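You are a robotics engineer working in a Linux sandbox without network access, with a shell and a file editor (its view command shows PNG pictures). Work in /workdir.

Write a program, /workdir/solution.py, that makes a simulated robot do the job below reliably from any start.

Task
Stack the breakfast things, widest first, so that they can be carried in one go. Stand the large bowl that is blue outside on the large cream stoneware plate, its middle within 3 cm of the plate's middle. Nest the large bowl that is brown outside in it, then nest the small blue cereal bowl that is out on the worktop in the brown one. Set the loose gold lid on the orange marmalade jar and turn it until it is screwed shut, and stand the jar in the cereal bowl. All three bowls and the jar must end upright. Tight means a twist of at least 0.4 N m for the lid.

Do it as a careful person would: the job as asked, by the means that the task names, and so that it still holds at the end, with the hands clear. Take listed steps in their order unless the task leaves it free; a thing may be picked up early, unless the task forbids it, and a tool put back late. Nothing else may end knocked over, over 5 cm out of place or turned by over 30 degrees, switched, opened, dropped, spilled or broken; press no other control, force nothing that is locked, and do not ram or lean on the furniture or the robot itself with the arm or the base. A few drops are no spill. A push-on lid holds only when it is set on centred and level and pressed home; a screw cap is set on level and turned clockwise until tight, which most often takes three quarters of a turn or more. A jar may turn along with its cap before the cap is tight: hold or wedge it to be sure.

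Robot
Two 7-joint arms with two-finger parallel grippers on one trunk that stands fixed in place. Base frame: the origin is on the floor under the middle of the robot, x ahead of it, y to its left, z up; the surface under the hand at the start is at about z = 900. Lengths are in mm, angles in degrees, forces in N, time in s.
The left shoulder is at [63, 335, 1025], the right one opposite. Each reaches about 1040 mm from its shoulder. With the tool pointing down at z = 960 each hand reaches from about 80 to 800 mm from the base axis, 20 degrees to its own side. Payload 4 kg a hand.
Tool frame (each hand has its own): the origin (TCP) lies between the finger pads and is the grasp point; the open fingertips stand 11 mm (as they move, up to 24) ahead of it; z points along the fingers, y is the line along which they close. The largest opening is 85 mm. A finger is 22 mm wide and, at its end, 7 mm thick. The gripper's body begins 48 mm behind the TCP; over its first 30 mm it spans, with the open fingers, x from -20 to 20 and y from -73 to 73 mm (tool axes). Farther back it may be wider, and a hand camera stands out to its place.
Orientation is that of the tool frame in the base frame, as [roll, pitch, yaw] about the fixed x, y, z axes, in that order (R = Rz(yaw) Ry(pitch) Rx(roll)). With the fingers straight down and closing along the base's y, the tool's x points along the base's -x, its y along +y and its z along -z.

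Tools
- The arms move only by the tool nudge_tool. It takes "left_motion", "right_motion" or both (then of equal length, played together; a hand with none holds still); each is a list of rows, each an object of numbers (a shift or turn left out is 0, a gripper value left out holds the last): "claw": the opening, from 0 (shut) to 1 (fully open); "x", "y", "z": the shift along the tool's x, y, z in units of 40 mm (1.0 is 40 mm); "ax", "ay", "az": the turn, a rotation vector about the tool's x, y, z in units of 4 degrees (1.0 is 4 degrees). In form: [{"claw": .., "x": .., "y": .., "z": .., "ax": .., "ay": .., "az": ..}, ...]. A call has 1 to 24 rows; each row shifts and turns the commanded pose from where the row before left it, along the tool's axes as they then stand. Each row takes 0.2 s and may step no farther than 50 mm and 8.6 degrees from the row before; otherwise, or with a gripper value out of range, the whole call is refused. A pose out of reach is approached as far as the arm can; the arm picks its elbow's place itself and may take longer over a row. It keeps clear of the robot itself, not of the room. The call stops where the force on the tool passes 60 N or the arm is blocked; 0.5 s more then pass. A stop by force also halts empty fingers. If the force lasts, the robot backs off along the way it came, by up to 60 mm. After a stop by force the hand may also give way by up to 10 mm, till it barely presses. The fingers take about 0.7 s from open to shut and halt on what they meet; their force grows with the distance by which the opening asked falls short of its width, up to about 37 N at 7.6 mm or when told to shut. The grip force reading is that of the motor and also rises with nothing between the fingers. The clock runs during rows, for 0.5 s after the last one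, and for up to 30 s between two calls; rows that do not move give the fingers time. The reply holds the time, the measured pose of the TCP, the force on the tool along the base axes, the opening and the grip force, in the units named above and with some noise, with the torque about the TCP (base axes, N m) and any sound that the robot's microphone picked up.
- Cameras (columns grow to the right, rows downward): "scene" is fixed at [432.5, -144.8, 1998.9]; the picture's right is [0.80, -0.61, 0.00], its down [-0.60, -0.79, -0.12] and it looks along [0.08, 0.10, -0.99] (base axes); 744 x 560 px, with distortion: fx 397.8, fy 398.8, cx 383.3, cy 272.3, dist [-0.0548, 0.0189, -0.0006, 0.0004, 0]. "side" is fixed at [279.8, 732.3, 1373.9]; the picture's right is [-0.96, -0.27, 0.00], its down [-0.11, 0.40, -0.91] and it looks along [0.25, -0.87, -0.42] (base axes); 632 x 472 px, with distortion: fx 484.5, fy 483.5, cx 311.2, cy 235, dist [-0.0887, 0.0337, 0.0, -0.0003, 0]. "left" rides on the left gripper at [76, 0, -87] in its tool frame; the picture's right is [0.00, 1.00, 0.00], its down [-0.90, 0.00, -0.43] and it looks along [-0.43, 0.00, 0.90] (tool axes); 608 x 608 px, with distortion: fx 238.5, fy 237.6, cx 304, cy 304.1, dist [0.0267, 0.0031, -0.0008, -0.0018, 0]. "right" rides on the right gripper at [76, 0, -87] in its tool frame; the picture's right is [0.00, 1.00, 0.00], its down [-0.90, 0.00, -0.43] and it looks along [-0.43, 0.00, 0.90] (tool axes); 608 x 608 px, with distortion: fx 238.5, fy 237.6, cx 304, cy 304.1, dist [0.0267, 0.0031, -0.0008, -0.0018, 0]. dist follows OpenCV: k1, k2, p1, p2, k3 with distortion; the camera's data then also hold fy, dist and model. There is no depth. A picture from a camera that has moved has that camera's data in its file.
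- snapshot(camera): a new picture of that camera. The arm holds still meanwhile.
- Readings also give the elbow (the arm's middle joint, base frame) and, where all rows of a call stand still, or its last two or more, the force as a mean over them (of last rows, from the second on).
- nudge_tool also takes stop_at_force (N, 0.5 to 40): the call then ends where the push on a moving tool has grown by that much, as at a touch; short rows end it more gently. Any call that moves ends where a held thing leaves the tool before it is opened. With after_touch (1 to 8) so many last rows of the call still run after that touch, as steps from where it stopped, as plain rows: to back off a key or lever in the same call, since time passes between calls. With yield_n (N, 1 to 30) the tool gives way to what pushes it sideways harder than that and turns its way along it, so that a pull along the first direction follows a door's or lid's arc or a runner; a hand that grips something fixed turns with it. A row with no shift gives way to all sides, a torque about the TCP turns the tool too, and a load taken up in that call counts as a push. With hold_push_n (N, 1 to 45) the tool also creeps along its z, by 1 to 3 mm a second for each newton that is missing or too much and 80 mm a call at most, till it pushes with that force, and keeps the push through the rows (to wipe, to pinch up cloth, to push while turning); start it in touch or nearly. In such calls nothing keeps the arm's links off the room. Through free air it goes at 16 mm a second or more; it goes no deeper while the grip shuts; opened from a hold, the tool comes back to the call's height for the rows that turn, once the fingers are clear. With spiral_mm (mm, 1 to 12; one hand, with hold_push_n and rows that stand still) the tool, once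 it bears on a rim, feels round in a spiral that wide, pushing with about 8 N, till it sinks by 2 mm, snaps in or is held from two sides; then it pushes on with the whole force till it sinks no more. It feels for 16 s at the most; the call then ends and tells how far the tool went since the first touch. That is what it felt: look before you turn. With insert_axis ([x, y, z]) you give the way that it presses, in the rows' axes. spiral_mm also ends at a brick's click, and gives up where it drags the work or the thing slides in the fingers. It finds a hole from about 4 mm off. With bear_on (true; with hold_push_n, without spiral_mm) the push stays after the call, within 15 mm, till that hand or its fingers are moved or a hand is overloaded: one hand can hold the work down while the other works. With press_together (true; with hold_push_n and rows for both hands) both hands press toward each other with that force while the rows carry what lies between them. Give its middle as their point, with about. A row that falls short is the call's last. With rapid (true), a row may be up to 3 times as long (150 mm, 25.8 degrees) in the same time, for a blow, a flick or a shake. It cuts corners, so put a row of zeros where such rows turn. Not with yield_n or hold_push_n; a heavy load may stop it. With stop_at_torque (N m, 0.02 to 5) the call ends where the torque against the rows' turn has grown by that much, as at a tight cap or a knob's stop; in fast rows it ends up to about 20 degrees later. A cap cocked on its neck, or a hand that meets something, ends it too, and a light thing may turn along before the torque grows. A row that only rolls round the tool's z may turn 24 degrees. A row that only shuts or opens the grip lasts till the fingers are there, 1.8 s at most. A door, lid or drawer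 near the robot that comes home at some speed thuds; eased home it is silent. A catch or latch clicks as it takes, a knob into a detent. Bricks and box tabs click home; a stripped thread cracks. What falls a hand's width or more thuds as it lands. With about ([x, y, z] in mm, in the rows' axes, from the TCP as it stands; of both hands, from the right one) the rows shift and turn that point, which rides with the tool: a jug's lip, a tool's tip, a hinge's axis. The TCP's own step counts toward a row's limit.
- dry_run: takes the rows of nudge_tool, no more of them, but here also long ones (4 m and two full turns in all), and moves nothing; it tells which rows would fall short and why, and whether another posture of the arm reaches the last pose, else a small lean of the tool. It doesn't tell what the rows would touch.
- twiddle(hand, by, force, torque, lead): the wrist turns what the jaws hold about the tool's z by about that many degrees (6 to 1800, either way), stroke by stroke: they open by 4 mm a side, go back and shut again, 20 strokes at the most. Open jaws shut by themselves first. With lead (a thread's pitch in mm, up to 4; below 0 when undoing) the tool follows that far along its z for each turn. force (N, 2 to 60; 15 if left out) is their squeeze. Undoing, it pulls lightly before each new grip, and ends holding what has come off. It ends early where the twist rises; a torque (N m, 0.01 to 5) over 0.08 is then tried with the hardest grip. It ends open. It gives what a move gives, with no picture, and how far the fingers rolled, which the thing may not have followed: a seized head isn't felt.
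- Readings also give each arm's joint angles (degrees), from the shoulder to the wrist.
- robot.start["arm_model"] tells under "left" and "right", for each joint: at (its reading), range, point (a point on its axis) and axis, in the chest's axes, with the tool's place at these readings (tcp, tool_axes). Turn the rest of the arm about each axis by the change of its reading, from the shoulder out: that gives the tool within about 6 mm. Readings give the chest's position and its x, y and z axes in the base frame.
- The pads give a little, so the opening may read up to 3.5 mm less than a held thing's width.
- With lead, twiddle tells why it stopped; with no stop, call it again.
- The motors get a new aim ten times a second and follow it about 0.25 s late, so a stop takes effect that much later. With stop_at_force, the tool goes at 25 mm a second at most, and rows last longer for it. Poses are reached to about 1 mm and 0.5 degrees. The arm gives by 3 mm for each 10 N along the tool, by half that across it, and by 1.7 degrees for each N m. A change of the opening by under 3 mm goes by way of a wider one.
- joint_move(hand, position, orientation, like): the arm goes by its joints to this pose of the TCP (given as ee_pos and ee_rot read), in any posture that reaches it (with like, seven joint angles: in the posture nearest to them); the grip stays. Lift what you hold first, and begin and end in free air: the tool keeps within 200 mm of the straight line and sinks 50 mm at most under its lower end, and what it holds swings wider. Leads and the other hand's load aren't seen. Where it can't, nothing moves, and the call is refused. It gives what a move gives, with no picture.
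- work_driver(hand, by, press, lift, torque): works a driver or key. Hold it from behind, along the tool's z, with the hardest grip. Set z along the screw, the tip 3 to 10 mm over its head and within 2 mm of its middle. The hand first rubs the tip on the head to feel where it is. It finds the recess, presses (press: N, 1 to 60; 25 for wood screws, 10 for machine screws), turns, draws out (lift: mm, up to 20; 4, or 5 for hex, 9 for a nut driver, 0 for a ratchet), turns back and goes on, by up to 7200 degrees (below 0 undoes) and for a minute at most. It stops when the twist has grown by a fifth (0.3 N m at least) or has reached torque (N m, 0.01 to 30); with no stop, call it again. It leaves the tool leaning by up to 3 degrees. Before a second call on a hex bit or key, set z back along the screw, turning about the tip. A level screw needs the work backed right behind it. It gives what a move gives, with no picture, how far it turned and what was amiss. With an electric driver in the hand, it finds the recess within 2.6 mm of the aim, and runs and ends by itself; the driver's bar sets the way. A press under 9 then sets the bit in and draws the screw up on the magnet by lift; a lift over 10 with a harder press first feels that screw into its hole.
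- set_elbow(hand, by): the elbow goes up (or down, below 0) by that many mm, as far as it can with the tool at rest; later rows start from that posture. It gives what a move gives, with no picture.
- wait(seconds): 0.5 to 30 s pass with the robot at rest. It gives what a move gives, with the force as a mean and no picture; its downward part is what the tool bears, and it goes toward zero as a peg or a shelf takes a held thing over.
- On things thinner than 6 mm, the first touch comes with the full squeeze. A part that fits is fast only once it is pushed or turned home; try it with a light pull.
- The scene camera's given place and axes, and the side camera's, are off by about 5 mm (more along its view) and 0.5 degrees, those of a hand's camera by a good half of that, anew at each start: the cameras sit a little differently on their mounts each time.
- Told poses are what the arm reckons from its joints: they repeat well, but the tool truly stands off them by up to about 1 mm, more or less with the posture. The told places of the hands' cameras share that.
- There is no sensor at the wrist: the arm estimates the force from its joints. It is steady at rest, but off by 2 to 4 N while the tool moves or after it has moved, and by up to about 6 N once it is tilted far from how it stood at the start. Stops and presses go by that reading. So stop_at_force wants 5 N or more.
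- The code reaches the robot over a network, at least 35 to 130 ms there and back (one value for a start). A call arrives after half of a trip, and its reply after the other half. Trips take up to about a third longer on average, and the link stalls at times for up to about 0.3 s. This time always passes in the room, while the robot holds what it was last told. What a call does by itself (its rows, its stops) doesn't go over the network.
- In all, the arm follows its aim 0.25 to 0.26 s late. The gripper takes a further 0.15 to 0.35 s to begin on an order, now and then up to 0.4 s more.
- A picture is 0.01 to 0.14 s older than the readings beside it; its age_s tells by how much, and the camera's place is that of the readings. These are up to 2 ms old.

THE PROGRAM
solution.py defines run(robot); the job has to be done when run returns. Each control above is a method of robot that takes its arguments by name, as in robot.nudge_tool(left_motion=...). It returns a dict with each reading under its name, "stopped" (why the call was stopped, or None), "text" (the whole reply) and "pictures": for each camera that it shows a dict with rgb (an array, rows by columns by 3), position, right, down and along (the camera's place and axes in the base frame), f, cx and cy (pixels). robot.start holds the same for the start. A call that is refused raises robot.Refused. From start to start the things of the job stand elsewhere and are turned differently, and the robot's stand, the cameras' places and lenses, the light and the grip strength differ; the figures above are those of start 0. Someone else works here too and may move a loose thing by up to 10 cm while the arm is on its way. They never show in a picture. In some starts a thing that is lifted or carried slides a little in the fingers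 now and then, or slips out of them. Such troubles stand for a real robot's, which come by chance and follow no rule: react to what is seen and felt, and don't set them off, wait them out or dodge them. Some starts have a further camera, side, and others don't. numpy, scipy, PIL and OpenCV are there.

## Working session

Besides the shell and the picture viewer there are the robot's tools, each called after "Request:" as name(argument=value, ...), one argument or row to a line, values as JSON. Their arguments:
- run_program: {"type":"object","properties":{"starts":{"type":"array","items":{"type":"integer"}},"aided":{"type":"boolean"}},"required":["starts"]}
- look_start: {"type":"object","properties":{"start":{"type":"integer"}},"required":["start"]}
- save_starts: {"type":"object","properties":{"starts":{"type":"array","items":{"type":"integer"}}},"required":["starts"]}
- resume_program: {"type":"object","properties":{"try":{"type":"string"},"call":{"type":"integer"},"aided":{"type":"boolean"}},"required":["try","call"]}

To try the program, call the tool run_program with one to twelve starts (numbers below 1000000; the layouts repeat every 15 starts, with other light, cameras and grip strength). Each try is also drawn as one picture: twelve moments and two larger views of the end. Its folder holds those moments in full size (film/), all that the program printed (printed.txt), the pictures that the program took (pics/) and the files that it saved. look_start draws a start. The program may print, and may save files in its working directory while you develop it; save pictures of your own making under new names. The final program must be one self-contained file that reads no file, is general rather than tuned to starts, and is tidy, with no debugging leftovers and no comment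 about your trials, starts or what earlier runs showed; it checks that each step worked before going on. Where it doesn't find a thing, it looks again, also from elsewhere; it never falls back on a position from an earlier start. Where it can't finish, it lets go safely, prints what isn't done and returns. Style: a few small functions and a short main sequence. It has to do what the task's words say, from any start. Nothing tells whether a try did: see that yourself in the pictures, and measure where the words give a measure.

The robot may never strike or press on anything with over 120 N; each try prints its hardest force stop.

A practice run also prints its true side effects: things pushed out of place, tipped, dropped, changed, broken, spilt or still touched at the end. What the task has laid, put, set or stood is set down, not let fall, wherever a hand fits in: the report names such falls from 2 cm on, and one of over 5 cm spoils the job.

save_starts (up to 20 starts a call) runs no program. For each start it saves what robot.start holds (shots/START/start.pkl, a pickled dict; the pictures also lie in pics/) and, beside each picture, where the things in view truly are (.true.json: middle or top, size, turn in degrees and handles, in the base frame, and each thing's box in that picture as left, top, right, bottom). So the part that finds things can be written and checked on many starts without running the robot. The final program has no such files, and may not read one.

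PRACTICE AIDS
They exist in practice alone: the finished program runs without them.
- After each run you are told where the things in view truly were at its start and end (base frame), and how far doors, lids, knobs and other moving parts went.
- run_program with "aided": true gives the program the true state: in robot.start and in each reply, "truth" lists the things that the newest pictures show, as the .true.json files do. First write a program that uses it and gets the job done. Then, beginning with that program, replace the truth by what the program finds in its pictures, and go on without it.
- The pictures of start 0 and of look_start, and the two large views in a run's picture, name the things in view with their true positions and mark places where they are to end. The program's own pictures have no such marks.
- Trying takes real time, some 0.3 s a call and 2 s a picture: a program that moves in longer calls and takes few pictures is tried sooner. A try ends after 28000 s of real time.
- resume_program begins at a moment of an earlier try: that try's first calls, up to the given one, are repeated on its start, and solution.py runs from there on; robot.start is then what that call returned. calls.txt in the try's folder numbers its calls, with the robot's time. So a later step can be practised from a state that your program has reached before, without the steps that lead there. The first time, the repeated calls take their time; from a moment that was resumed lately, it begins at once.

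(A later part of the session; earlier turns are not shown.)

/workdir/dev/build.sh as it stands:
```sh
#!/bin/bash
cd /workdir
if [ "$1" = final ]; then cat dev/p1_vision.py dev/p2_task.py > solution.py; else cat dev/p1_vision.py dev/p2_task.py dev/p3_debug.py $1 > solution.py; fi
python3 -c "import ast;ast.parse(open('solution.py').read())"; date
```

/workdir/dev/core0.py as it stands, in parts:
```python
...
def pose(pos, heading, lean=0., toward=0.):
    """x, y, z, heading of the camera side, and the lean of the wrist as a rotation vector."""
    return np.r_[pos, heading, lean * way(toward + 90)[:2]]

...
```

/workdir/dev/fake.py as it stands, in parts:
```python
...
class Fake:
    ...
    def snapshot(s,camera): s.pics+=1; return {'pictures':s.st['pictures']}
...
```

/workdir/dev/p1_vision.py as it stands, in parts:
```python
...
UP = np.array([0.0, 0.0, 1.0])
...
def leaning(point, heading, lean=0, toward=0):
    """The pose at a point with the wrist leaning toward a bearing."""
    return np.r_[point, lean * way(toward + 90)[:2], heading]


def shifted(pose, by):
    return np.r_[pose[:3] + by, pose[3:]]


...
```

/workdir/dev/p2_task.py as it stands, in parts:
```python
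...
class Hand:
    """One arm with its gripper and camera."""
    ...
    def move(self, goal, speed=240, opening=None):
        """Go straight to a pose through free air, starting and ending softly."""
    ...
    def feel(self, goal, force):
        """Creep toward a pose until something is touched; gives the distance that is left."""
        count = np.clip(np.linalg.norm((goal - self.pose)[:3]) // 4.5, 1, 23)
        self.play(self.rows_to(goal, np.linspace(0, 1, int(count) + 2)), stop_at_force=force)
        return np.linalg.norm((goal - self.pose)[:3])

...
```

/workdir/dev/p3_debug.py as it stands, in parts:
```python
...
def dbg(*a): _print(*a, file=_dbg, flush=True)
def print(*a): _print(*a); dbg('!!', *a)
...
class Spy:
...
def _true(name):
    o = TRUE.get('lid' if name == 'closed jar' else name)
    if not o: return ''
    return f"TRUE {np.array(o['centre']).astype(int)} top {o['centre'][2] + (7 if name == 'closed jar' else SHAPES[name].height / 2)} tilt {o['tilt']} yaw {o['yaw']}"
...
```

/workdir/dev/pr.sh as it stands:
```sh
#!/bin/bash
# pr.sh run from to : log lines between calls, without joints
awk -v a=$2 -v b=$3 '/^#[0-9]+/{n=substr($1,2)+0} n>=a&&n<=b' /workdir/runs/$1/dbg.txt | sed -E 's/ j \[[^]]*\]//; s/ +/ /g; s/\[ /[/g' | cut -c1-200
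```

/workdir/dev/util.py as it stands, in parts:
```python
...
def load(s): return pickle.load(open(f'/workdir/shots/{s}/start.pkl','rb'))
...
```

```bash
cd /workdir && dev/pr.sh 010_start5 6 130 | grep -v '^ S ' | grep -v 'move<travel\|snap\|move<press' | cut -c1-170
```

```text
 M blue bowl [359. 237. 1000. 0. 0.] -> [357.8 234.1 1002.2 0.4 -0. ] seen 0.80 match 0.81 TRUE [359 234 950] top 1000.0 tilt 0 yaw 92.0
#7 24.3 l move<pick_up [270.6 321.8 1029.1] F [0.4 1.5 1.1] Tz -0.02 o 46.5 0.0 
#8 27.2 l feel<<genexpr> [284.1 309.2 980.9] F [1.4 0.7 1.7] Tz 0.03 o 46.5 0.0 
#9 29.3 l grip<pick_up [283.9 308.6 980.6] F [2.4 0.7 2. ] Tz -0.11 o 13.6 38.4 
#10 30.2 l move<carry [283.6 309.8 1002.1] F [0.8 1.6 -1.3] Tz -0.11 o 18.3 3.3 
 M blue bowl [357.2 235.7 1025.9 -0.6 -0.7] -> None seen 0.65 match 0.64 TRUE [353 234 955] top 1005.0 tilt 6 yaw 90.0
!! blue bowl: the blue bowl does not sit well in the fingers
#12 33.2 l feel<put_back [284.7 309.3 980.5] F [2.7 0.9 1.1] Tz 0.01 o 11.5 38.0 TOUCH 
#13 34.4 l feel<put_back [284. 310. 980.] F [2. 0.6 2.2] Tz 0.08 o 11.5 39.0 TOUCH 
#14 35.8 l grip<let_go [283.5 309. 980.3] F [2.4 -0.7 2.8] Tz -0.03 o 22.3 1.3 
#15 38.9 l move<let_go [260. 333.1 1059.3] F [1.6 1.6 1.4] Tz -0.12 o 22.0 0.1 
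 M blue bowl [354.2 232.7 1000. 0. 0. ] -> [356.1 228.3 1001.1 0.4 -0.2] seen 0.80 match 1.00 TRUE [356 230 950] top 1000.0 tilt 0 yaw 89.0
#24 47.8 l move<pick_up [233.1 206.3 1026.5] F [1.2 1.9 2. ] Tz 0.04 o 45.9 0.1 
#25 50.7 l feel<<genexpr> [252.2 210.2 978.9] F [1. 1.9 1.5] Tz 0.05 o 45.9 0.0 
#26 52.5 l grip<pick_up [251.8 210.4 978.6] F [0.2 3. 1.5] Tz -0.01 o 13.9 37.9 
#27 53.9 l move<carry [251.4 210.1 998.9] F [1.2 0.8 -6.5] Tz -0.1 o 13.9 37.9 
 M blue bowl [355.8 227.9 1020.8 0.1 0.1] -> [355.8 226.3 1021.1 0.2 -0.6] seen 0.34 match 0.88 TRUE [355 228 971] top 1021.0 tilt 0 yaw 88.0
#29 56.1 l move<carry [250.9 210.4 1052.2] F [1.8 1.6 -7.2] Tz -0.02 o 13.9 38.3 
 M blue bowl [355. 226.5 1075.7 0.1 -1.3] -> [356.7 227.5 1074.5 0.6 -1.9] seen 0.33 match 0.95 TRUE [355 228 1025] top 1075.0 tilt 1 yaw 88.0
#31 61.8 l move<carry [279.8 -69. 1055. ] F [1.1 0.8 -5.3] Tz 0.06 o 13.9 38.0 
 M blue bowl [386.2 -51.5 1074.3 -0. -0.4] -> [384.6 -52.9 1075.1 -0.5 0.4] seen 0.34 match 0.98 TRUE [384 -51 1025] top 1075.0 tilt 1 yaw 88.0
 M plate [386. -51. 924. 0. 0.] -> [388.1 -52.3 924. 0. -0. ] seen 0.42 match 1.00 TRUE [390 -50 912] top 924.0 tilt 0 yaw -90.0
#33 64.2 l move<carry [283.1 -68.1 1015.2] F [0.2 0.8 -5.1] Tz 0.03 o 13.9 38.6 
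 M blue bowl [387.9 -52.2 1035.5 0.1 0.4] -> [388. -52.1 1035.8 0.2 0.4] seen 0.34 match 0.93 TRUE [387 -50 985] top 1035.0 tilt 1 yaw 88.0
#35 65.9 l move<carry [283.3 -68.5 1004.9] F [0.7 1.1 -5.6] Tz 0.14 o 13.9 38.0 
#36 67.8 l feel<lower [283.7 -68.7 987. ] F [1.1 1.8 -4.8] Tz 0.01 o 13.9 38.2 TOUCH 
#37 69.1 l grip<let_go [283.6 -68.9 987.1] F [1.2 0.8 0.6] Tz 0.03 o 25.1 0.1 
#38 71.5 l move<let_go [253. -74. 1068.8] F [2. 2. 0.8] Tz -0.05 o 25.1 0.1 
 M blue bowl [388.4 -52.6 1008.6 0.1 -0.2] -> [388.2 -52.7 1008.2 0.3 -0.1] seen 0.76 match 1.00 TRUE [389 -50 958] top 1008.0 tilt 0 yaw 88.0
 M brown bowl [334. -439. 1000. 0. 0.] -> [339.8 -441. 999.9 0.2 -0.3] seen 0.83 match 0.98 TRUE [339 -441 950] top 1000.0 tilt 0 yaw -97.0
#45 81.4 r move<pick_up [230.9 -491.4 1025.5] F [0.9 -0.6 0.5] Tz 0.14 o 46.5 0.0 
#46 84.3 r feel<<genexpr> [249.7 -483.6 976.7] F [0.7 0. -0.4] Tz 0.04 o 46.5 0.1 
#47 85.7 r grip<pick_up [249. -483.2 976.2] F [1.5 2.2 1.5] Tz 0.19 o 13.9 37.5 
#48 88.0 r move<carry [246.6 -485.5 1021.9] F [-0.2 0. -7.3] Tz -0.11 o 13.6 38.1 
 M brown bowl [339.9 -442.2 1019.2 -6. 13.2] -> [341.1 -444.2 1020.7 -5.6 13.1] seen 0.29 match 0.94 TRUE [329 -449 972] top 1022.0 tilt 14 yaw -98.0
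#50 91.3 r move<carry [243.9 -485.7 1158.9] F [1.7 0.9 -8.6] Tz 0.15 o 17.7 36.0 
 M brown bowl [338.4 -444.4 1157.7 -5.9 12.9] -> None seen 0.18 match 0.95 TRUE [324 -454 1096] top 1146.0 tilt 18 yaw -98.0
!! brown bowl: the brown bowl does not sit well in the fingers
#52 99.2 r feel<put_back [246.7 -484.3 1004.2] F [1.8 0.2 -4.2] Tz 0.14 o 12.1 38.5 TOUCH 
#53 100.1 r feel<put_back [244.6 -485.5 1001. ] F [3.5 1.3 0.8] Tz 0.21 o 12.1 38.9 
#54 101.8 r grip<let_go [244.8 -485.5 1001.2] F [1. -0.2 -0.6] Tz 0.13 o 23.6 0.2 
#55 104.1 r move<let_go [233.9 -489.7 1085.4] F [0.6 1.8 -1.1] Tz -0.08 o 23.6 0.0 
 M brown bowl [325.4 -448.4 1000. 0. 0. ] -> [331.8 -449.8 999.9 0.2 -0.3] seen 0.83 match 1.00 TRUE [331 -450 950] top 1000.0 tilt 0 yaw -100.0
#64 113.5 r move<pick_up [214.1 -471.2 1025.9] F [1.2 1.6 0.1] Tz 0.15 o 46.5 0.1 
#65 116.5 r feel<<genexpr> [233.1 -466.3 976.6] F [1. -0.1 1.4] Tz 0.23 o 46.5 0.0 
#66 117.8 r grip<pick_up [232.9 -466.2 976.1] F [-0.2 -0.2 0.9] Tz 0.23 o 12.1 37.9 
#67 120.2 r move<carry [230.4 -467.2 1022.4] F [2. 0.8 -8.3] Tz 0.09 o 12.1 37.8 
 M brown bowl [332. -450.1 1020.6 -2.4 13.9] -> [331.5 -450.3 1022.3 -2.3 13.8] seen 0.28 match 1.00 TRUE [320 -452 973] top 1023.0 tilt 14 yaw -100.0
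#69 123.5 r move<carry [227.8 -467.8 1157.8] F [1.6 1.8 -8.1] Tz -0.21 o 12.1 38.0 
 M brown bowl [328.9 -450.9 1159. -2.1 13.1] -> [328.6 -450.7 1159. -2.2 13.4] seen 0.28 match 0.91 TRUE [317 -453 1109] top 1159.0 tilt 13 yaw -100.0
#71 129.1 r move<carry [288.7 -69.7 1157.9] F [0.7 -0.6 -7.3] Tz 0.02 o 12.1 38.0 
 M brown bowl [389.4 -52.1 1158.9 -2.2 13.5] -> [389.6 -52.1 1158.8 -2.3 13.2] seen 0.29 match 1.00 TRUE [378 -54 1109] top 1159.0 tilt 13 yaw -99.0
 M blue bowl [388.2 -52.7 1008.2 0.3 -0.1] -> [388.5 -50.6 1008.2 0.3 -0.1] seen 0.39 match 0.91 TRUE [389 -50 958] top 1008.0 tilt 0 yaw 88.0
#73 132.0 r move<carry [289.8 -68.2 1060.1] F [1.2 -0.4 -5.7] Tz 0.22 o 12.1 38.6 
 M brown bowl [390.7 -50.8 1060. -2.7 13.8] -> [390.8 -50.9 1059.8 -2.7 13.7] seen 0.28 match 0.97 TRUE [379 -53 1011] top 1061.0 tilt 14 yaw -99.0
#75 133.6 r move<carry [289.2 -66.9 1051. ] F [1.9 0.9 -5.1] Tz 0.15 o 12.1 38.2 
#76 135.4 r feel<lower [288.4 -67.1 1034. ] F [0.9 0.6 -5.8] Tz 0.26 o 11.2 39.3 TOUCH 
#77 136.5 r grip<let_go [289.6 -66.7 1034.5] F [1.6 -0.9 1. ] Tz 0.11 o 22.3 0.1 
#78 138.9 r move<let_go [278.7 -69.9 1120.9] F [2.1 0.1 -1.8] Tz -0.09 o 22.3 0.0 
 M brown bowl [389.4 -50. 1033.5 -2.5 13.9] -> [390.7 -49.5 1035.6 -1.6 11. ] seen 0.81 match 0.99 TRUE [380 -51 987] top 1037.0 tilt 11 yaw -100.0
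#82 143.4 r feel<press_level [288.2 -63.8 1062.2] F [0.7 -1.4 5.5] Tz 0.19 o 0.0 31.5 
 M brown bowl [390.7 -49.5 1035.6 -1.6 11. ] -> [386.2 -50.5 1036.3 -0.3 3.3] seen 0.78 match 0.99 TRUE [383 -50 987] top 1037.0 tilt 4 yaw -100.0
 M cereal bowl [724. 179. 968. 0. 0.] -> [728.9 179.5 968.9 -0.3 -1.3] seen 0.82 match 0.94 TRUE [730 181 934] top 968.0 tilt 0 yaw 12.0
#90 154.6 l move<pick_up [649.3 216.3 993.2] F [1.2 0.9 0.2] Tz -0.05 o 46.5 0.2 
#91 156.9 l feel<<genexpr> [663.5 209.3 957.1] F [0.6 1.8 1.9] Tz 0.04 o 46.5 0.0 
#92 159.2 l grip<pick_up [663.5 209.2 958.2] F [0.7 1.3 1.9] Tz -0.13 o 11.5 38.8 
#93 162.3 l move<carry [662.8 209.8 995.2] F [0.8 0.2 -2.2] Tz 0.02 o 11.5 38.8 
 M cereal bowl [728.8 180.1 989.3 4.7 10.8] -> [727.3 177.5 994.3 3.2 7.5] seen 0.63 match 0.95 TRUE [724 181 960] top 994.0 tilt 9 yaw 10.0
#95 166.0 l move<carry [662.3 209.3 1154.9] F [0.7 -0.2 -3.2] Tz -0.06 o 11.5 38.4 
 M cereal bowl [726.7 176.8 1154. 3.4 7.4] -> [727.6 176.2 1153.4 2.5 8.2] seen 0.59 match 0.96 TRUE [723 180 1120] top 1154.0 tilt 9 yaw 10.0
#97 171.7 l move<carry [328.9 -21.1 1158.9] F [0.7 0.3 -2.4] Tz -0.02 o 10.8 38.8 
 M cereal bowl [394. -54.1 1153.2 5.2 10.4] -> [394.4 -54.8 1151.8 6.9 8.9] seen 0.59 match 0.90 TRUE [390 -48 1119] top 1153.0 tilt 13 yaw 8.0
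 M brown bowl [386.2 -50.5 1036.3 -0.3 3.3] -> [384.5 -51.8 1036.5 -0.2 3.3] seen 0.42 match 0.98 TRUE [383 -50 987] top 1037.0 tilt 4 yaw -100.0
#99 174.9 l move<carry [325.9 -21.5 1050.7] F [2.1 -0.3 -2.4] Tz 0.03 o 10.8 39.1 
 M cereal bowl [391.1 -55.3 1042.2 5.7 10.8] -> [389.1 -54.1 1044.8 6.5 11.1] seen 0.63 match 0.97 TRUE [385 -49 1010] top 1044.0 tilt 13 yaw 8.0
#101 176.7 l move<carry [328.2 -23. 1037.3] F [1.8 -0.3 -1.8] Tz 0.06 o 10.8 38.9 
#102 178.2 l feel<lower [327.8 -22.9 1024.9] F [1.9 0.9 0.3] Tz 0.02 o 10.8 38.4 TOUCH 
#103 179.3 l feel<lower [327.4 -23. 1024.5] F [2.4 0.6 0.4] Tz 0.03 o 10.8 39.0 TOUCH 
#104 180.3 l grip<let_go [329.6 -23.4 1026. ] F [4.2 -0.5 4.7] Tz -0.1 o 20.8 0.0 
#105 182.4 l move<let_go [321.2 -18.2 1096. ] F [1.1 0.5 0.2] Tz -0.16 o 21.1 0.2 
 M cereal bowl [390.9 -55.2 1019.4 5.5 10.9] -> [387.7 -48.8 1013.1 -1.6 1.4] seen 0.86 match 1.00 TRUE [389 -48 978] top 1012.0 tilt 4 yaw 8.0
 M jar [571. 41. 1003. 0. 0.] -> [578.8 39.8 1002.3 0. -0. ] seen 1.00 match 1.00 TRUE [580 40 951] top 1002.5 tilt 0 yaw -90.0
#111 190.7 l move<pick_up [567.7 44.3 1019.9] F [0.7 1. 1.3] Tz 0.04 o 84.9 0.0 
#112 192.1 l feel<<genexpr> [574.3 42.1 1004.2] F [1.8 1.8 1.7] Tz 0.01 o 84.9 0.2 
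#113 193.9 l grip<pick_up [574.3 42.3 1006.4] F [1. 1.6 5. ] Tz -0.08 o 55.5 38.2 
#114 194.8 l move<carry [573.2 41.8 1022.6] F [-2.4 1.2 -3.8] Tz -0.06 o 55.2 37.2 
 M jar [577.7 39.3 1018.5 0.3 0.3] -> [579.1 39.5 1018.5 0.2 -0.2] seen 0.89 match 1.00 TRUE [580 40 967] top 1018.5 tilt 1 yaw -89.0
#116 196.2 l move<carry [573.5 42.7 1050.7] F [-2.4 3.3 -4.7] Tz -0.21 o 55.2 37.7 
 M jar [579.4 40.4 1046.6 0.2 -0. ] -> [579.1 40.3 1046.5 0.3 -0.2] seen 0.90 match 1.00 TRUE [581 41 995] top 1046.5 tilt 1 yaw -88.0
#118 200.0 l move<carry [400.2 255.9 1051.7] F [1.6 1.9 -3.4] Tz -0.05 o 55.2 36.6 
#119 201.0 l move<carry [400.8 256.6 1034.6] F [1.3 1.2 -4.4] Tz -0.06 o 55.2 37.2 
 M jar [406.4 254.2 1030.4 -0.5 -0. ] -> [406.6 254.2 1030.7 -0.6 -0.2] seen 0.90 match 0.92 TRUE [407 254 978] top 1029.5 tilt 0 yaw -88.0
#121 202.2 l move<carry [400.6 256.4 1024.8] F [1.5 1.1 -3.8] Tz 0.06 o 55.2 37.2 
#122 204.0 l feel<lower [400.9 256.5 1007.7] F [0.8 1.8 -2.7] Tz -0.07 o 55.2 37.4 TOUCH 
#123 205.3 l grip<let_go [399.9 255.8 1007.8] F [0.8 1.3 0.4] Tz -0.1 o 85.2 0.2 
#124 207.5 l move<let_go [373.5 269.2 1073.3] F [0.9 0.8 0.2] Tz -0.11 o 85.2 0.0 
 M jar [406.7 254.1 1003.7 -0. -0.2] -> [406.6 255.1 1002. -0. -0.2] seen 1.00 match 0.76 TRUE [407 255 951] top 1002.5 tilt 0 yaw -88.0
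 M lid [573. 175. 914. 0. 0.] -> [579.4 179.5 916. 0. 0.2] seen 1.00 match 0.95 TRUE [580 180 907] top 914.0 tilt 0 yaw -90.0
#130 217.0 l move<pick_up [579.2 179.1 935.1] F [1.2 -1.2 -0.1] Tz 0.09 o 85.2 0.0 
```

```bash
cd /workdir && cat > dev/e7.py <<'E'

def run(robot):
    r = Spy(robot); hand = Hand(r, 'right')
    def tr():
        t = r.snapshot(camera='scene')['truth']
        dbg('    ', _true('brown bowl'), _true('blue bowl'), _true('plate'))
    tr()
    p = np.array([331.4, -135.6, 1114.6]); h = hand.pose[5]
    hand.move(leaning(p, h), opening=0)
    hand.move(leaning([331, -136, 1090], h), 80)
    for z in (1078, 1070, 1062, 1056, 1050):
        hand.feel(leaning([329, -136, z], h), 12); tr()
    hand.move(shifted(hand.pose, 40 * UP), 50); tr()
E
dev/build.sh dev/e7.py; dev/pr.sh 010_start4 30 100 | grep -v '^ S ' | grep -v 'move<travel\|snap\|move<press' | cut -c1-170
```

```text
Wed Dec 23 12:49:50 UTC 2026
#30 64.6 r grip<pick_up [360.1 -458.3 977. ] F [0.1 -0.2 1.1] Tz -0.04 o 14.1 36.5 
#31 67.0 r move<carry [358.3 -460. 1023.1] F [1. -1.3 -5.9] Tz -0.1 o 13.7 37.4 
 M brown bowl [451.4 -417.1 1021.5 -5.6 12.6] -> [452.9 -418.6 1022. -5.5 12.5] seen 0.36 match 0.95 TRUE [441 -422 973] top 1023.0 tilt 14 yaw -178.0
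#33 70.5 r move<carry [355.2 -460.4 1158.6] F [1.2 -0.7 -5.4] Tz -0.09 o 13.7 37.1 
 M brown bowl [449.8 -419. 1158.8 -5.4 11.8] -> [449.6 -418.5 1159. -5.5 11.8] seen 0.36 match 0.98 TRUE [439 -422 1110] top 1160.0 tilt 13 yaw -177.0
#35 75.8 r move<carry [371.7 -107.3 1160.3] F [0.7 -0.6 -7.8] Tz -0.22 o 13.7 37.3 
 M brown bowl [465.8 -64.7 1159.3 -5.6 12.6] -> [465.7 -64.4 1159.3 -5.5 12.6] seen 0.36 match 0.98 TRUE [454 -68 1110] top 1160.0 tilt 14 yaw -177.0
 M blue bowl [464.2 -65.8 1007.9 0.1 -0.1] -> [452.5 -92.1 996.5 -0. -0. ] seen 0.48 match 0.98 TRUE [466 -64 958] top 1008.0 tilt 0 yaw -95.0
#37 77.7 r move<carry [360.2 -134.3 1159.9] F [1.4 -0.8 -7.2] Tz -0.06 o 13.7 36.9 
#38 80.2 r move<carry [360.5 -132.8 1051.5] F [2.3 1.2 -5.1] Tz 0.12 o 13.7 36.9 
 M brown bowl [454.4 -89.7 1051.2 -5.7 12.1] -> [454.6 -89.8 1051.7 -5.7 11.8] seen 0.36 match 1.00 TRUE [443 -94 1003] top 1053.0 tilt 13 yaw -177.0
#40 82.0 r move<carry [359.6 -134.4 1039.7] F [2.8 1.6 -5.6] Tz 0.06 o 13.1 37.1 
#41 83.3 r feel<lower [359.3 -134.4 1036.9] F [-0.1 1.8 -4.5] Tz 0.0 o 12.3 37.7 TOUCH 
#42 84.6 r feel<lower [360.2 -134.4 1033. ] F [1.7 0.2 -4.7] Tz 0.01 o 12.7 38.0 TOUCH 
#43 85.8 r grip<let_go [360.7 -134.1 1034. ] F [2.1 -0.1 -0.3] Tz -0.2 o 23.9 0.6 
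#44 88.2 r move<let_go [348.9 -137.9 1120.2] F [1.6 -0.5 -0.5] Tz -0.14 o 23.9 0.0 
 M brown bowl [454.3 -91.6 1034. -5.9 11.3] -> [454.1 -90.9 1034. -12.2 13.1] seen 0.77 match 1.00 TRUE [441 -100 986] top 1036.0 tilt 18 yaw -179.0
#48 94.0 r feel<press_level [379. -160.5 1062.3] F [1.4 -0.7 1.9] Tz -0.02 o 0.0 27.7 TOUCH 
#49 95.0 r feel<press_level [379. -160.6 1062.2] F [0. -1.6 9. ] Tz -0.05 o 0.0 28.1 
 M brown bowl [454.1 -90.9 1034. -12.2 13.1] -> [456.2 -88.4 1034.1 -10.6 11.4] seen 0.77 match 1.00 TRUE [445 -96 985] top 1035.0 tilt 15 yaw -178.0
#55 102.1 r feel<press_level [380.5 -157.9 1062.3] F [1. -1. 6.8] Tz 0.05 o 0.0 29.2 
 M brown bowl [456.2 -88.4 1034.1 -10.6 11.4] -> [456.6 -88. 1034. -10.1 10.9] seen 0.78 match 0.99 TRUE [447 -95 985] top 1035.0 tilt 15 yaw -178.0
#61 109.1 r feel<press_level [380.8 -158.4 1058.7] F [0.7 -0.1 -0.5] Tz 0.14 o 0.0 29.7 
 M brown bowl [456.6 -88. 1034. -10.1 10.9] -> [456.5 -88.3 1031. -1.8 2. ] seen 0.79 match 1.00 TRUE [454 -89 980] top 1030.0 tilt 3 yaw -177.0
!! brown bowl: it stands askew
 M brown bowl [458.5 -77.3 1016. 0. 0. ] -> [456.5 -88.4 1030.3 -1.8 1.7] seen 0.82 match 0.99 TRUE [454 -89 980] top 1030.0 tilt 3 yaw -177.0
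 M brown bowl [456.5 -88.4 1030.3 -1.8 1.7] -> [456.3 -88.6 1030.1 -1.8 1.9] seen 0.82 match 1.00 TRUE [454 -89 980] top 1030.0 tilt 3 yaw -177.0
 M cereal bowl [841. 155. 968. 0. 0.] -> [848. 152.8 967.4 -0.6 -0.8] seen 0.82 match 0.98 TRUE [850 154 934] top 968.0 tilt 0 yaw 162.0
#79 132.0 l move<pick_up [772.6 196.7 992.8] F [0.9 0.8 -2. ] Tz 0.14 o 45.6 0.1 
#80 134.4 l feel<<genexpr> [786.1 189. 956.5] F [0.3 -0.7 -1.1] Tz 0.17 o 45.6 0.0 
#81 136.8 l grip<pick_up [785.7 189.1 957.2] F [0. -0.1 -0.6] Tz 0.06 o 10.4 37.2 
#82 139.8 l move<carry [764.3 192.5 992.9] F [0.7 0.7 -5.2] Tz 0.01 o 10.4 38.2 
 M cereal bowl [827. 155.9 987. 6.2 10. ] -> [825.8 155. 992. 4.4 6.3] seen 0.63 match 0.91 TRUE [824 159 959] top 993.0 tilt 8 yaw 161.0
#84 143.9 l move<carry [680.8 207.9 1149. ] F [1. -0.3 -3.9] Tz -0.16 o 10.4 37.9 
 M cereal bowl [742.3 170.4 1148.2 4.3 6.2] -> [741.9 170.2 1147.6 4.1 6.1] seen 0.59 match 0.92 TRUE [740 174 1115] top 1149.0 tilt 8 yaw 161.0
#86 149.7 l move<carry [403.2 -56. 1154.9] F [1.7 1.3 -4.8] Tz -0.02 o 10.4 37.6 
 M cereal bowl [464.2 -93.2 1147.9 5.9 10.3] -> [465. -93.7 1147.5 5.7 10.3] seen 0.58 match 0.97 TRUE [460 -89 1116] top 1150.0 tilt 13 yaw 161.0
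 M brown bowl [456.3 -88.6 1030.1 -1.8 1.9] -> [451.9 -88.4 1028.4 -0. 0.1] seen 0.46 match 1.00 TRUE [454 -89 980] top 1030.0 tilt 3 yaw -177.0
#88 151.6 l move<carry [396.9 -55.6 1155.3] F [1.6 -1.2 -4.5] Tz -0.08 o 10.4 37.6 
#89 154.0 l move<carry [396.5 -54.7 1040.9] F [1.2 -1.4 -4.7] Tz 0.16 o 10.4 37.4 
 M cereal bowl [458.3 -92.3 1033.2 6.4 10.1] -> [457.8 -91.8 1033.8 6.5 10.1] seen 0.58 match 1.00 TRUE [454 -87 1002] top 1036.0 tilt 13 yaw 161.0
#91 155.9 l move<carry [397.3 -55.2 1032.3] F [0.6 -1.2 -3.8] Tz 0.1 o 10.4 37.7 
#92 157.7 l feel<lower [397.4 -55.6 1016.9] F [2.4 0.2 -3.1] Tz -0.01 o 10.1 37.6 TOUCH 
#93 158.9 l grip<let_go [397.7 -55.8 1017. ] F [2.4 -0.1 -2. ] Tz 0.0 o 21.7 0.0 
#94 161.2 l move<let_go [391. -51.7 1088.1] F [1.6 -0.5 -1.5] Tz 0.01 o 21.7 0.1 
 M cereal bowl [458.8 -92.7 1010.3 6. 9.9] -> [452.4 -84.9 1006.3 -2.3 1.1] seen 0.84 match 1.00 TRUE [454 -85 972] top 1006.0 tilt 2 yaw 161.0
 M jar [673. 41. 1003. 0. 0.] -> [678.2 41. 999.6 0. -0. ] seen 1.00 match 1.00 TRUE [680 40 951] top 1002.5 tilt 0 yaw -90.0
#100 169.7 l move<pick_up [666.8 45.7 1017. ] F [1.5 -0.6 -1. ] Tz 0.18 o 85.1 0.1 
```

Request:
resume_program(
  try="010_start1",
  call=44,
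  aided=true,
)

```text
start 1: the program ran to its end; ended at 100 s after 15 calls; force stops 0; side effects: none; picture: runs/012_start1/film.png
truly, at the start (base frame, mm): serving bowl middle [457.0, 231.0, 950.0], turned -91.0 degrees; large stoneware plate middle [427.0, -60.0, 912.0], turned 85.0 degrees; serving bowl middle [411.0, -441.0, 950.0], turned 9.0 degrees; serving bowl top [457.0, 231.0, 908.0], turned -91.0 degrees; cereal bowl middle [793.0, 174.0, 934.0], turned -88.0 degrees; serving bowl brown top [411.0, -441.0, 908.0], turned 9.0 degrees; orange marmalade jar middle [630.0, 40.0, 951.0], turned -90.0 degrees; dirty bowl top [793.0, 174.0, 908.0], turned -88.0 degrees; mug middle [400.0, 432.0, 947.0], turned -90.0 degrees; lid middle [630.0, 180.0, 907.0], turned -90.0 degrees
truly, at the end (base frame, mm): serving bowl middle [420.0, -82.0, 958.0], turned -91.0 degrees; large stoneware plate middle [427.0, -60.0, 912.0], turned 85.0 degrees; serving bowl middle [411.0, -87.0, 986.0], turned 14.0 degrees; serving bowl top [420.0, -82.0, 916.0], turned -91.0 degrees; cereal bowl middle [793.0, 174.0, 934.0], turned -88.0 degrees; serving bowl brown top [407.0, -90.0, 944.0], turned 14.0 degrees; orange marmalade jar middle [630.0, 40.0, 951.0], turned -90.0 degrees; dirty bowl top [793.0, 174.0, 908.0], turned -88.0 degrees; mug middle [400.0, 432.0, 947.0], turned -90.0 degrees; sink plug middle [580.0, 495.0, 914.0], turned -90.0 degrees; notepad middle [597.0, -420.0, 904.0], turned -90.0 degrees
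```

```bash
cd /workdir; dev/pr.sh 012_start1 0 60 | grep -v snap
```

```text
 TRUE [405 -91 986] top 1036.0 tilt 14 yaw 15.0 TRUE [420 -82 958] top 1008.0 tilt 0 yaw -91.0 TRUE [427 -60 912] top 924.0 tilt 0 yaw 85.0
#2 90.1 r move<run [331.1 -135.5 1114.1] F [-1.5 -1.6 1.7] Tz -0.07 o 0.0 24.0 
#3 91.3 r move<run [330.9 -136.6 1089.8] F [0.9 -0.9 0.1] Tz -0.1 o 0.0 24.0 
#4 92.5 r feel<run [329. -135.8 1079.7] F [0.7 -1.6 1.6] Tz -0.12 o 0.0 24.0 
 TRUE [406 -91 987] top 1037.0 tilt 11 yaw 15.0 TRUE [420 -82 958] top 1008.0 tilt 0 yaw -91.0 TRUE [427 -60 912] top 924.0 tilt 0 yaw 85.0
#6 93.7 r feel<run [329.1 -135.9 1069.8] F [-0.7 -1.1 1.9] Tz -0.11 o 0.0 23.9 
 TRUE [410 -88 987] top 1037.0 tilt 5 yaw 15.0 TRUE [420 -82 958] top 1008.0 tilt 0 yaw -91.0 TRUE [427 -60 912] top 924.0 tilt 0 yaw 85.0
#8 94.8 r feel<run [328.8 -135.8 1062.5] F [-0.1 -0.2 2.8] Tz -0.08 o 0.0 23.8 
 TRUE [414 -86 988] top 1038.0 tilt 0 yaw 14.0 TRUE [420 -82 958] top 1008.0 tilt 0 yaw -91.0 TRUE [427 -60 912] top 924.0 tilt 0 yaw 85.0
#10 96.1 r feel<run [328.7 -136. 1062.5] F [-0.4 0.1 2.6] Tz -0.11 o 0.0 23.8 TOUCH 
 TRUE [414 -86 988] top 1038.0 tilt 0 yaw 14.0 TRUE [420 -82 958] top 1008.0 tilt 0 yaw -91.0 TRUE [427 -60 912] top 924.0 tilt 0 yaw 85.0
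#12 97.5 r feel<run [328.4 -135.9 1062.6] F [-0.3 -0.4 0.9] Tz -0.16 o 0.0 24.0 TOUCH 
 TRUE [414 -86 988] top 1038.0 tilt 0 yaw 14.0 TRUE [420 -82 958] top 1008.0 tilt 0 yaw -91.0 TRUE [427 -60 912] top 924.0 tilt 0 yaw 85.0
#14 99.5 r move<run [329.2 -136.4 1102.3] F [0.4 -0.7 -0.8] Tz -0.28 o 0.0 24.1 
 TRUE [411 -87 986] top 1036.0 tilt 8 yaw 14.0 TRUE [420 -82 958] top 1008.0 tilt 0 yaw -91.0 TRUE [427 -60 912] top 924.0 tilt 0 yaw 85.0
```

```bash
cd /workdir && cat dev/held.py tmp/h2.py dev/util.py dev/tv.py; python3 -c "
import pickle
l=pickle.load(open('runs/010_start6/log.pkl','rb'))
print(l[3].keys()); print(l[3]['truth'][:4])"; ls runs/010_start6/pics | head -8; cat runs/010_start6/pics/004_left.json; nproc
```

```text
import sys,time; sys.path.insert(0,'dev')
from ov import *
exec(open('dev/p1_vision.py').read()+open('dev/p2_task.py').read())
np.set_printoptions(precision=1,suppress=True)
def cases(pattern):
    for run in sorted(glob.glob(pattern)):
        L=open(run+'/dbg.txt').read().split('\n'); mounts={}
        st=pickle.load(open(run+'/log.pkl','rb'))[0]
        for i,l in enumerate(L):
            if not l.startswith('  H'): continue
            call,_,cam=L[i-1].split(); n=nums(l)
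            p0=readpic(f'{run}/pics/000_{cam}.png'); R0=Rotation.from_euler('xyz',st[cam+'_ee_rot'],degrees=True)
            if cam not in mounts: mounts[cam]=mount_error(View(p0),pose_of(st[cam+'_ee_pos'],R0,0),85)
            p=readpic(picfile(run,int(call[1:])))
            A0=np.array([p0[k] for k in('right','down','along')]);A=np.array([p[k] for k in('right','down','along')])
            T=Rotation.from_matrix(A.T@A0); pose=pose_of(p['position']+T.apply(np.array(st[cam+'_ee_pos'])-p0['position']),T*R0,0)
            yield run,call,p,mounts[cam],pose,n[5],'blue bowl' if cam=='left' else 'brown bowl',n[:5],n[6:9],n[10]
if __name__=='__main__':
    pickle.dump(list(cases('runs/009*')),open('tmp/held.pkl','wb'))
import sys,time; sys.path.insert(0,'dev')
from held import *
import held
C=pickle.load(open('tmp/held.pkl','rb')); t=time.time(); E=[]
_f=held.fit_outline; Q=[]
def f(*a):
    r=_f(*a); Q.append(r); return r
held.fit_outline=f; Y=[];M=[];ims=[]
for run,call,p,mount,pose,o,name,guess,centre,tl in C:
    v=View(p); v.eye+=frame(pose).apply(mount); v.hide_gripper(pose,o); tool=frame(pose); Q.clear()
    inward=unit((guess[:3]-pose[:3])*[1,1,0]); rim=guess[:3]-SHAPES[name].edge*inward; dy=np.sign(tool.inv().apply(inward)[1])*(o/2-0.5)-tool.inv().apply(rim-pose[:3])[1]
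    def slid(x):
        shift,turn=tool.apply(x.reshape(2,3)); return moved(guess,rim,Rotation.from_rotvec(turn,degrees=True),shift)
    sag=tool.inv().apply(unit(np.cross(UP,guess[:3]-pose[:3])))
    pl=measure(v,name,[np.r_[0,dy,0,a*sag] for a in range(0,37,6)],np.array(eval(sys.argv[1])),slid,eval(sys.argv[2]))
    M.append(max(q[2] for q in Q))
    if pl is None: print(run[-6:],call,None); continue
    e=pl[:3]-tilt(pl).apply(50*UP)-centre; E.append(e); b=max(Q,key=lambda q:q[2]+.3*q[1])[0]; Y.append(np.r_[o,(b[1]-dy)*np.sign(tool.inv().apply(inward)[1]),tool.inv().apply(rim-pose[:3])[2]+b[2]])
    if np.abs(e).max()>4.5:
        im=p['rgb'][...,::-1].copy(); im[np.isnan(v.cues['white'])]//=2
        for q in v.project(pl[:3]+tilt(pl).apply(SHAPES[name].edge*way(np.arange(0,360,3)))): cv2.circle(im,tuple(np.round(q).astype(int).tolist()),1,(0,0,255),-1)
        ims.append(im)
    if np.abs(e).max()>3.5: print(run[-6:],call,e,round(np.hypot(*pl[3:]),1),tl,np.array([r[2]*100 for r in Q]).round())
print(len(E),np.mean(E,0),np.std(E,0),(time.time()-t)/len(E),np.percentile(M,[0,10,50]).round(2).tolist())
if ims: mont(ims[:6],3,'tmp/a.png')
Y=np.array(Y)
for z in (-7,-13,-22,-32): k=abs(Y[:,2]-z)<3; print(z,k.sum(),Y[k,1].mean().round(1),Y[k,1].std().round(1))
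import pickle, json, glob, cv2, numpy as np
def load(s): return pickle.load(open(f'/workdir/shots/{s}/start.pkl','rb'))
def name_of(o):
    if 'centre' not in o: return None
    n=o['name']
    if n=='serving bowl': return 'blue' if max(o['size'][:2])>215 else 'brown'
    return {'large stoneware plate':'plate','cereal bowl':'cereal','orange marmalade jar':'jar','lid':'lid'}.get(n,n)
def truth(s):
    T={}
    for f in glob.glob(f'/workdir/shots/{s}/pics/*.true.json'):
        for o in json.load(open(f))['things']:
            if name_of(o): T[name_of(o)]=np.array(o['centre'])
    return T
def project(pic,P):
    P=np.asarray(P,float)
    d=P-np.array(pic['position'])
    z=d@np.array(pic['along']); x=d@np.array(pic['right'])/z; y=d@np.array(pic['down'])/z
    k1,k2,p1,p2,k3=pic['dist']; r=x*x+y*y; g=1+r*(k1+r*(k2+r*k3))
    return np.stack([pic['f']*(x*g+2*p1*x*y+p2*(r+2*x*x))+pic['cx'],pic['fy']*(y*g+p1*(r+2*y*y)+2*p2*x*y)+pic['cy']],-1)
def circ(c,r,z,n=90):
    a=np.linspace(0,2*np.pi,n,endpoint=False)
    return np.stack([c[0]+r*np.cos(a),c[1]+r*np.sin(a),np.full(n,z)],1)
def crop(pic,P,half,out=450,curves=()):
    u,v=project(pic,P); k=out/(2*half)
    M=np.array([[k,0,out/2-k*u],[0,k,out/2-k*v]])
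    im=cv2.warpAffine(np.ascontiguousarray(pic['rgb'][...,::-1]),M,(out,out),flags=cv2.INTER_CUBIC)
    for C in curves:
        for q in project(pic,C):
            q=M@[q[0],q[1],1]
            if abs(q).max()<5000: cv2.circle(im,(int(round(q[0])),int(round(q[1]))),1,(0,255,0),-1)
    return im
def readpic(png):
    p=json.load(open(png[:-4]+'.json')); p['rgb']=cv2.imread(png)[...,::-1].copy()
    for k in('position','right','down','along','dist'): p[k]=np.array(p[k],float)
    return p
import sys,time; sys.path.insert(0,'dev')
from util import load,truth
exec(open('dev/p1_vision.py').read())
np.set_printoptions(precision=2,suppress=True,linewidth=200)
def views_of(d,cams):
    V=[]
    for c in cams:
        if c not in d['pictures']: continue
        v=View(d['pictures'][c])
        if c in('left','right'):
            pose=pose_of(d[c+'_ee_pos'],Rotation.from_euler('xyz',d[c+'_ee_rot'],degrees=True),180)
            e=mount_error(v,pose,d[c+'_opening'])
            if e is None: print('NO CAL'); e=np.zeros(3)
            v.eye+=frame(pose).apply(e); v.hide_gripper(pose,d[c+'_opening'])
        V.append(v)
    return V
N={'plate':'plate','blue bowl':'blue','brown bowl':'brown','cereal bowl':'cereal','jar':'jar','lid':'lid'}
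if __name__=='__main__':
  for s in range(int(sys.argv[1]),int(sys.argv[2])):
    d=load(s);T=truth(s); t=time.time()
    if 'lid' not in T: T['lid']=T['mug']+[230,-252,0]
    V=views_of(d,sys.argv[3].split(',')); o=''
    for n,k in N.items():
        p,sc=search(V,n,np.array([600,0,900+SHAPES[n].height]),(380,620))
        e=apart(p,T[k]); o+=f' {k} {sc:.2f} {e:3.0f}'+('!!' if e>20 else '  ')
    print(f'{s:2d}',o,round(time.time()-t,1))
dict_keys(['stopped', 'taken', 'truth', 'call', 'cams', 'eyes'])
[{'name': 'serving bowl', 'centre': [384.0, 162.0, 950.0], 'size': [220.0, 217.0, 100.0], 'yaw': -91.0, 'tilt': 0, 'foot_top_z': [900.0, 1000.0]}, {'name': 'large stoneware plate', 'centre': [440.0, -50.0, 912.0], 'size': [279.0, 279.0, 24.0], 'yaw': -90.0, 'tilt': 0, 'foot_top_z': [900.0, 924.0]}, {'name': 'serving bowl', 'centre': [387.0, -353.0, 950.0], 'size': [210.0, 207.0, 100.0], 'yaw': 156.0, 'tilt': 0, 'foot_top_z': [900.0, 1000.0]}, {'name': 'serving bowl', 'top': [384.0, 162.0, 908.0], 'size': [77.0, 77.0], 'yaw': -91.0}]
000_left.json
000_left.png
000_right.json
000_right.png
000_scene.json
000_scene.png
000_side.json
000_side.png
2cat: runs/010_start6/pics/004_left.json: No such file or directory
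```

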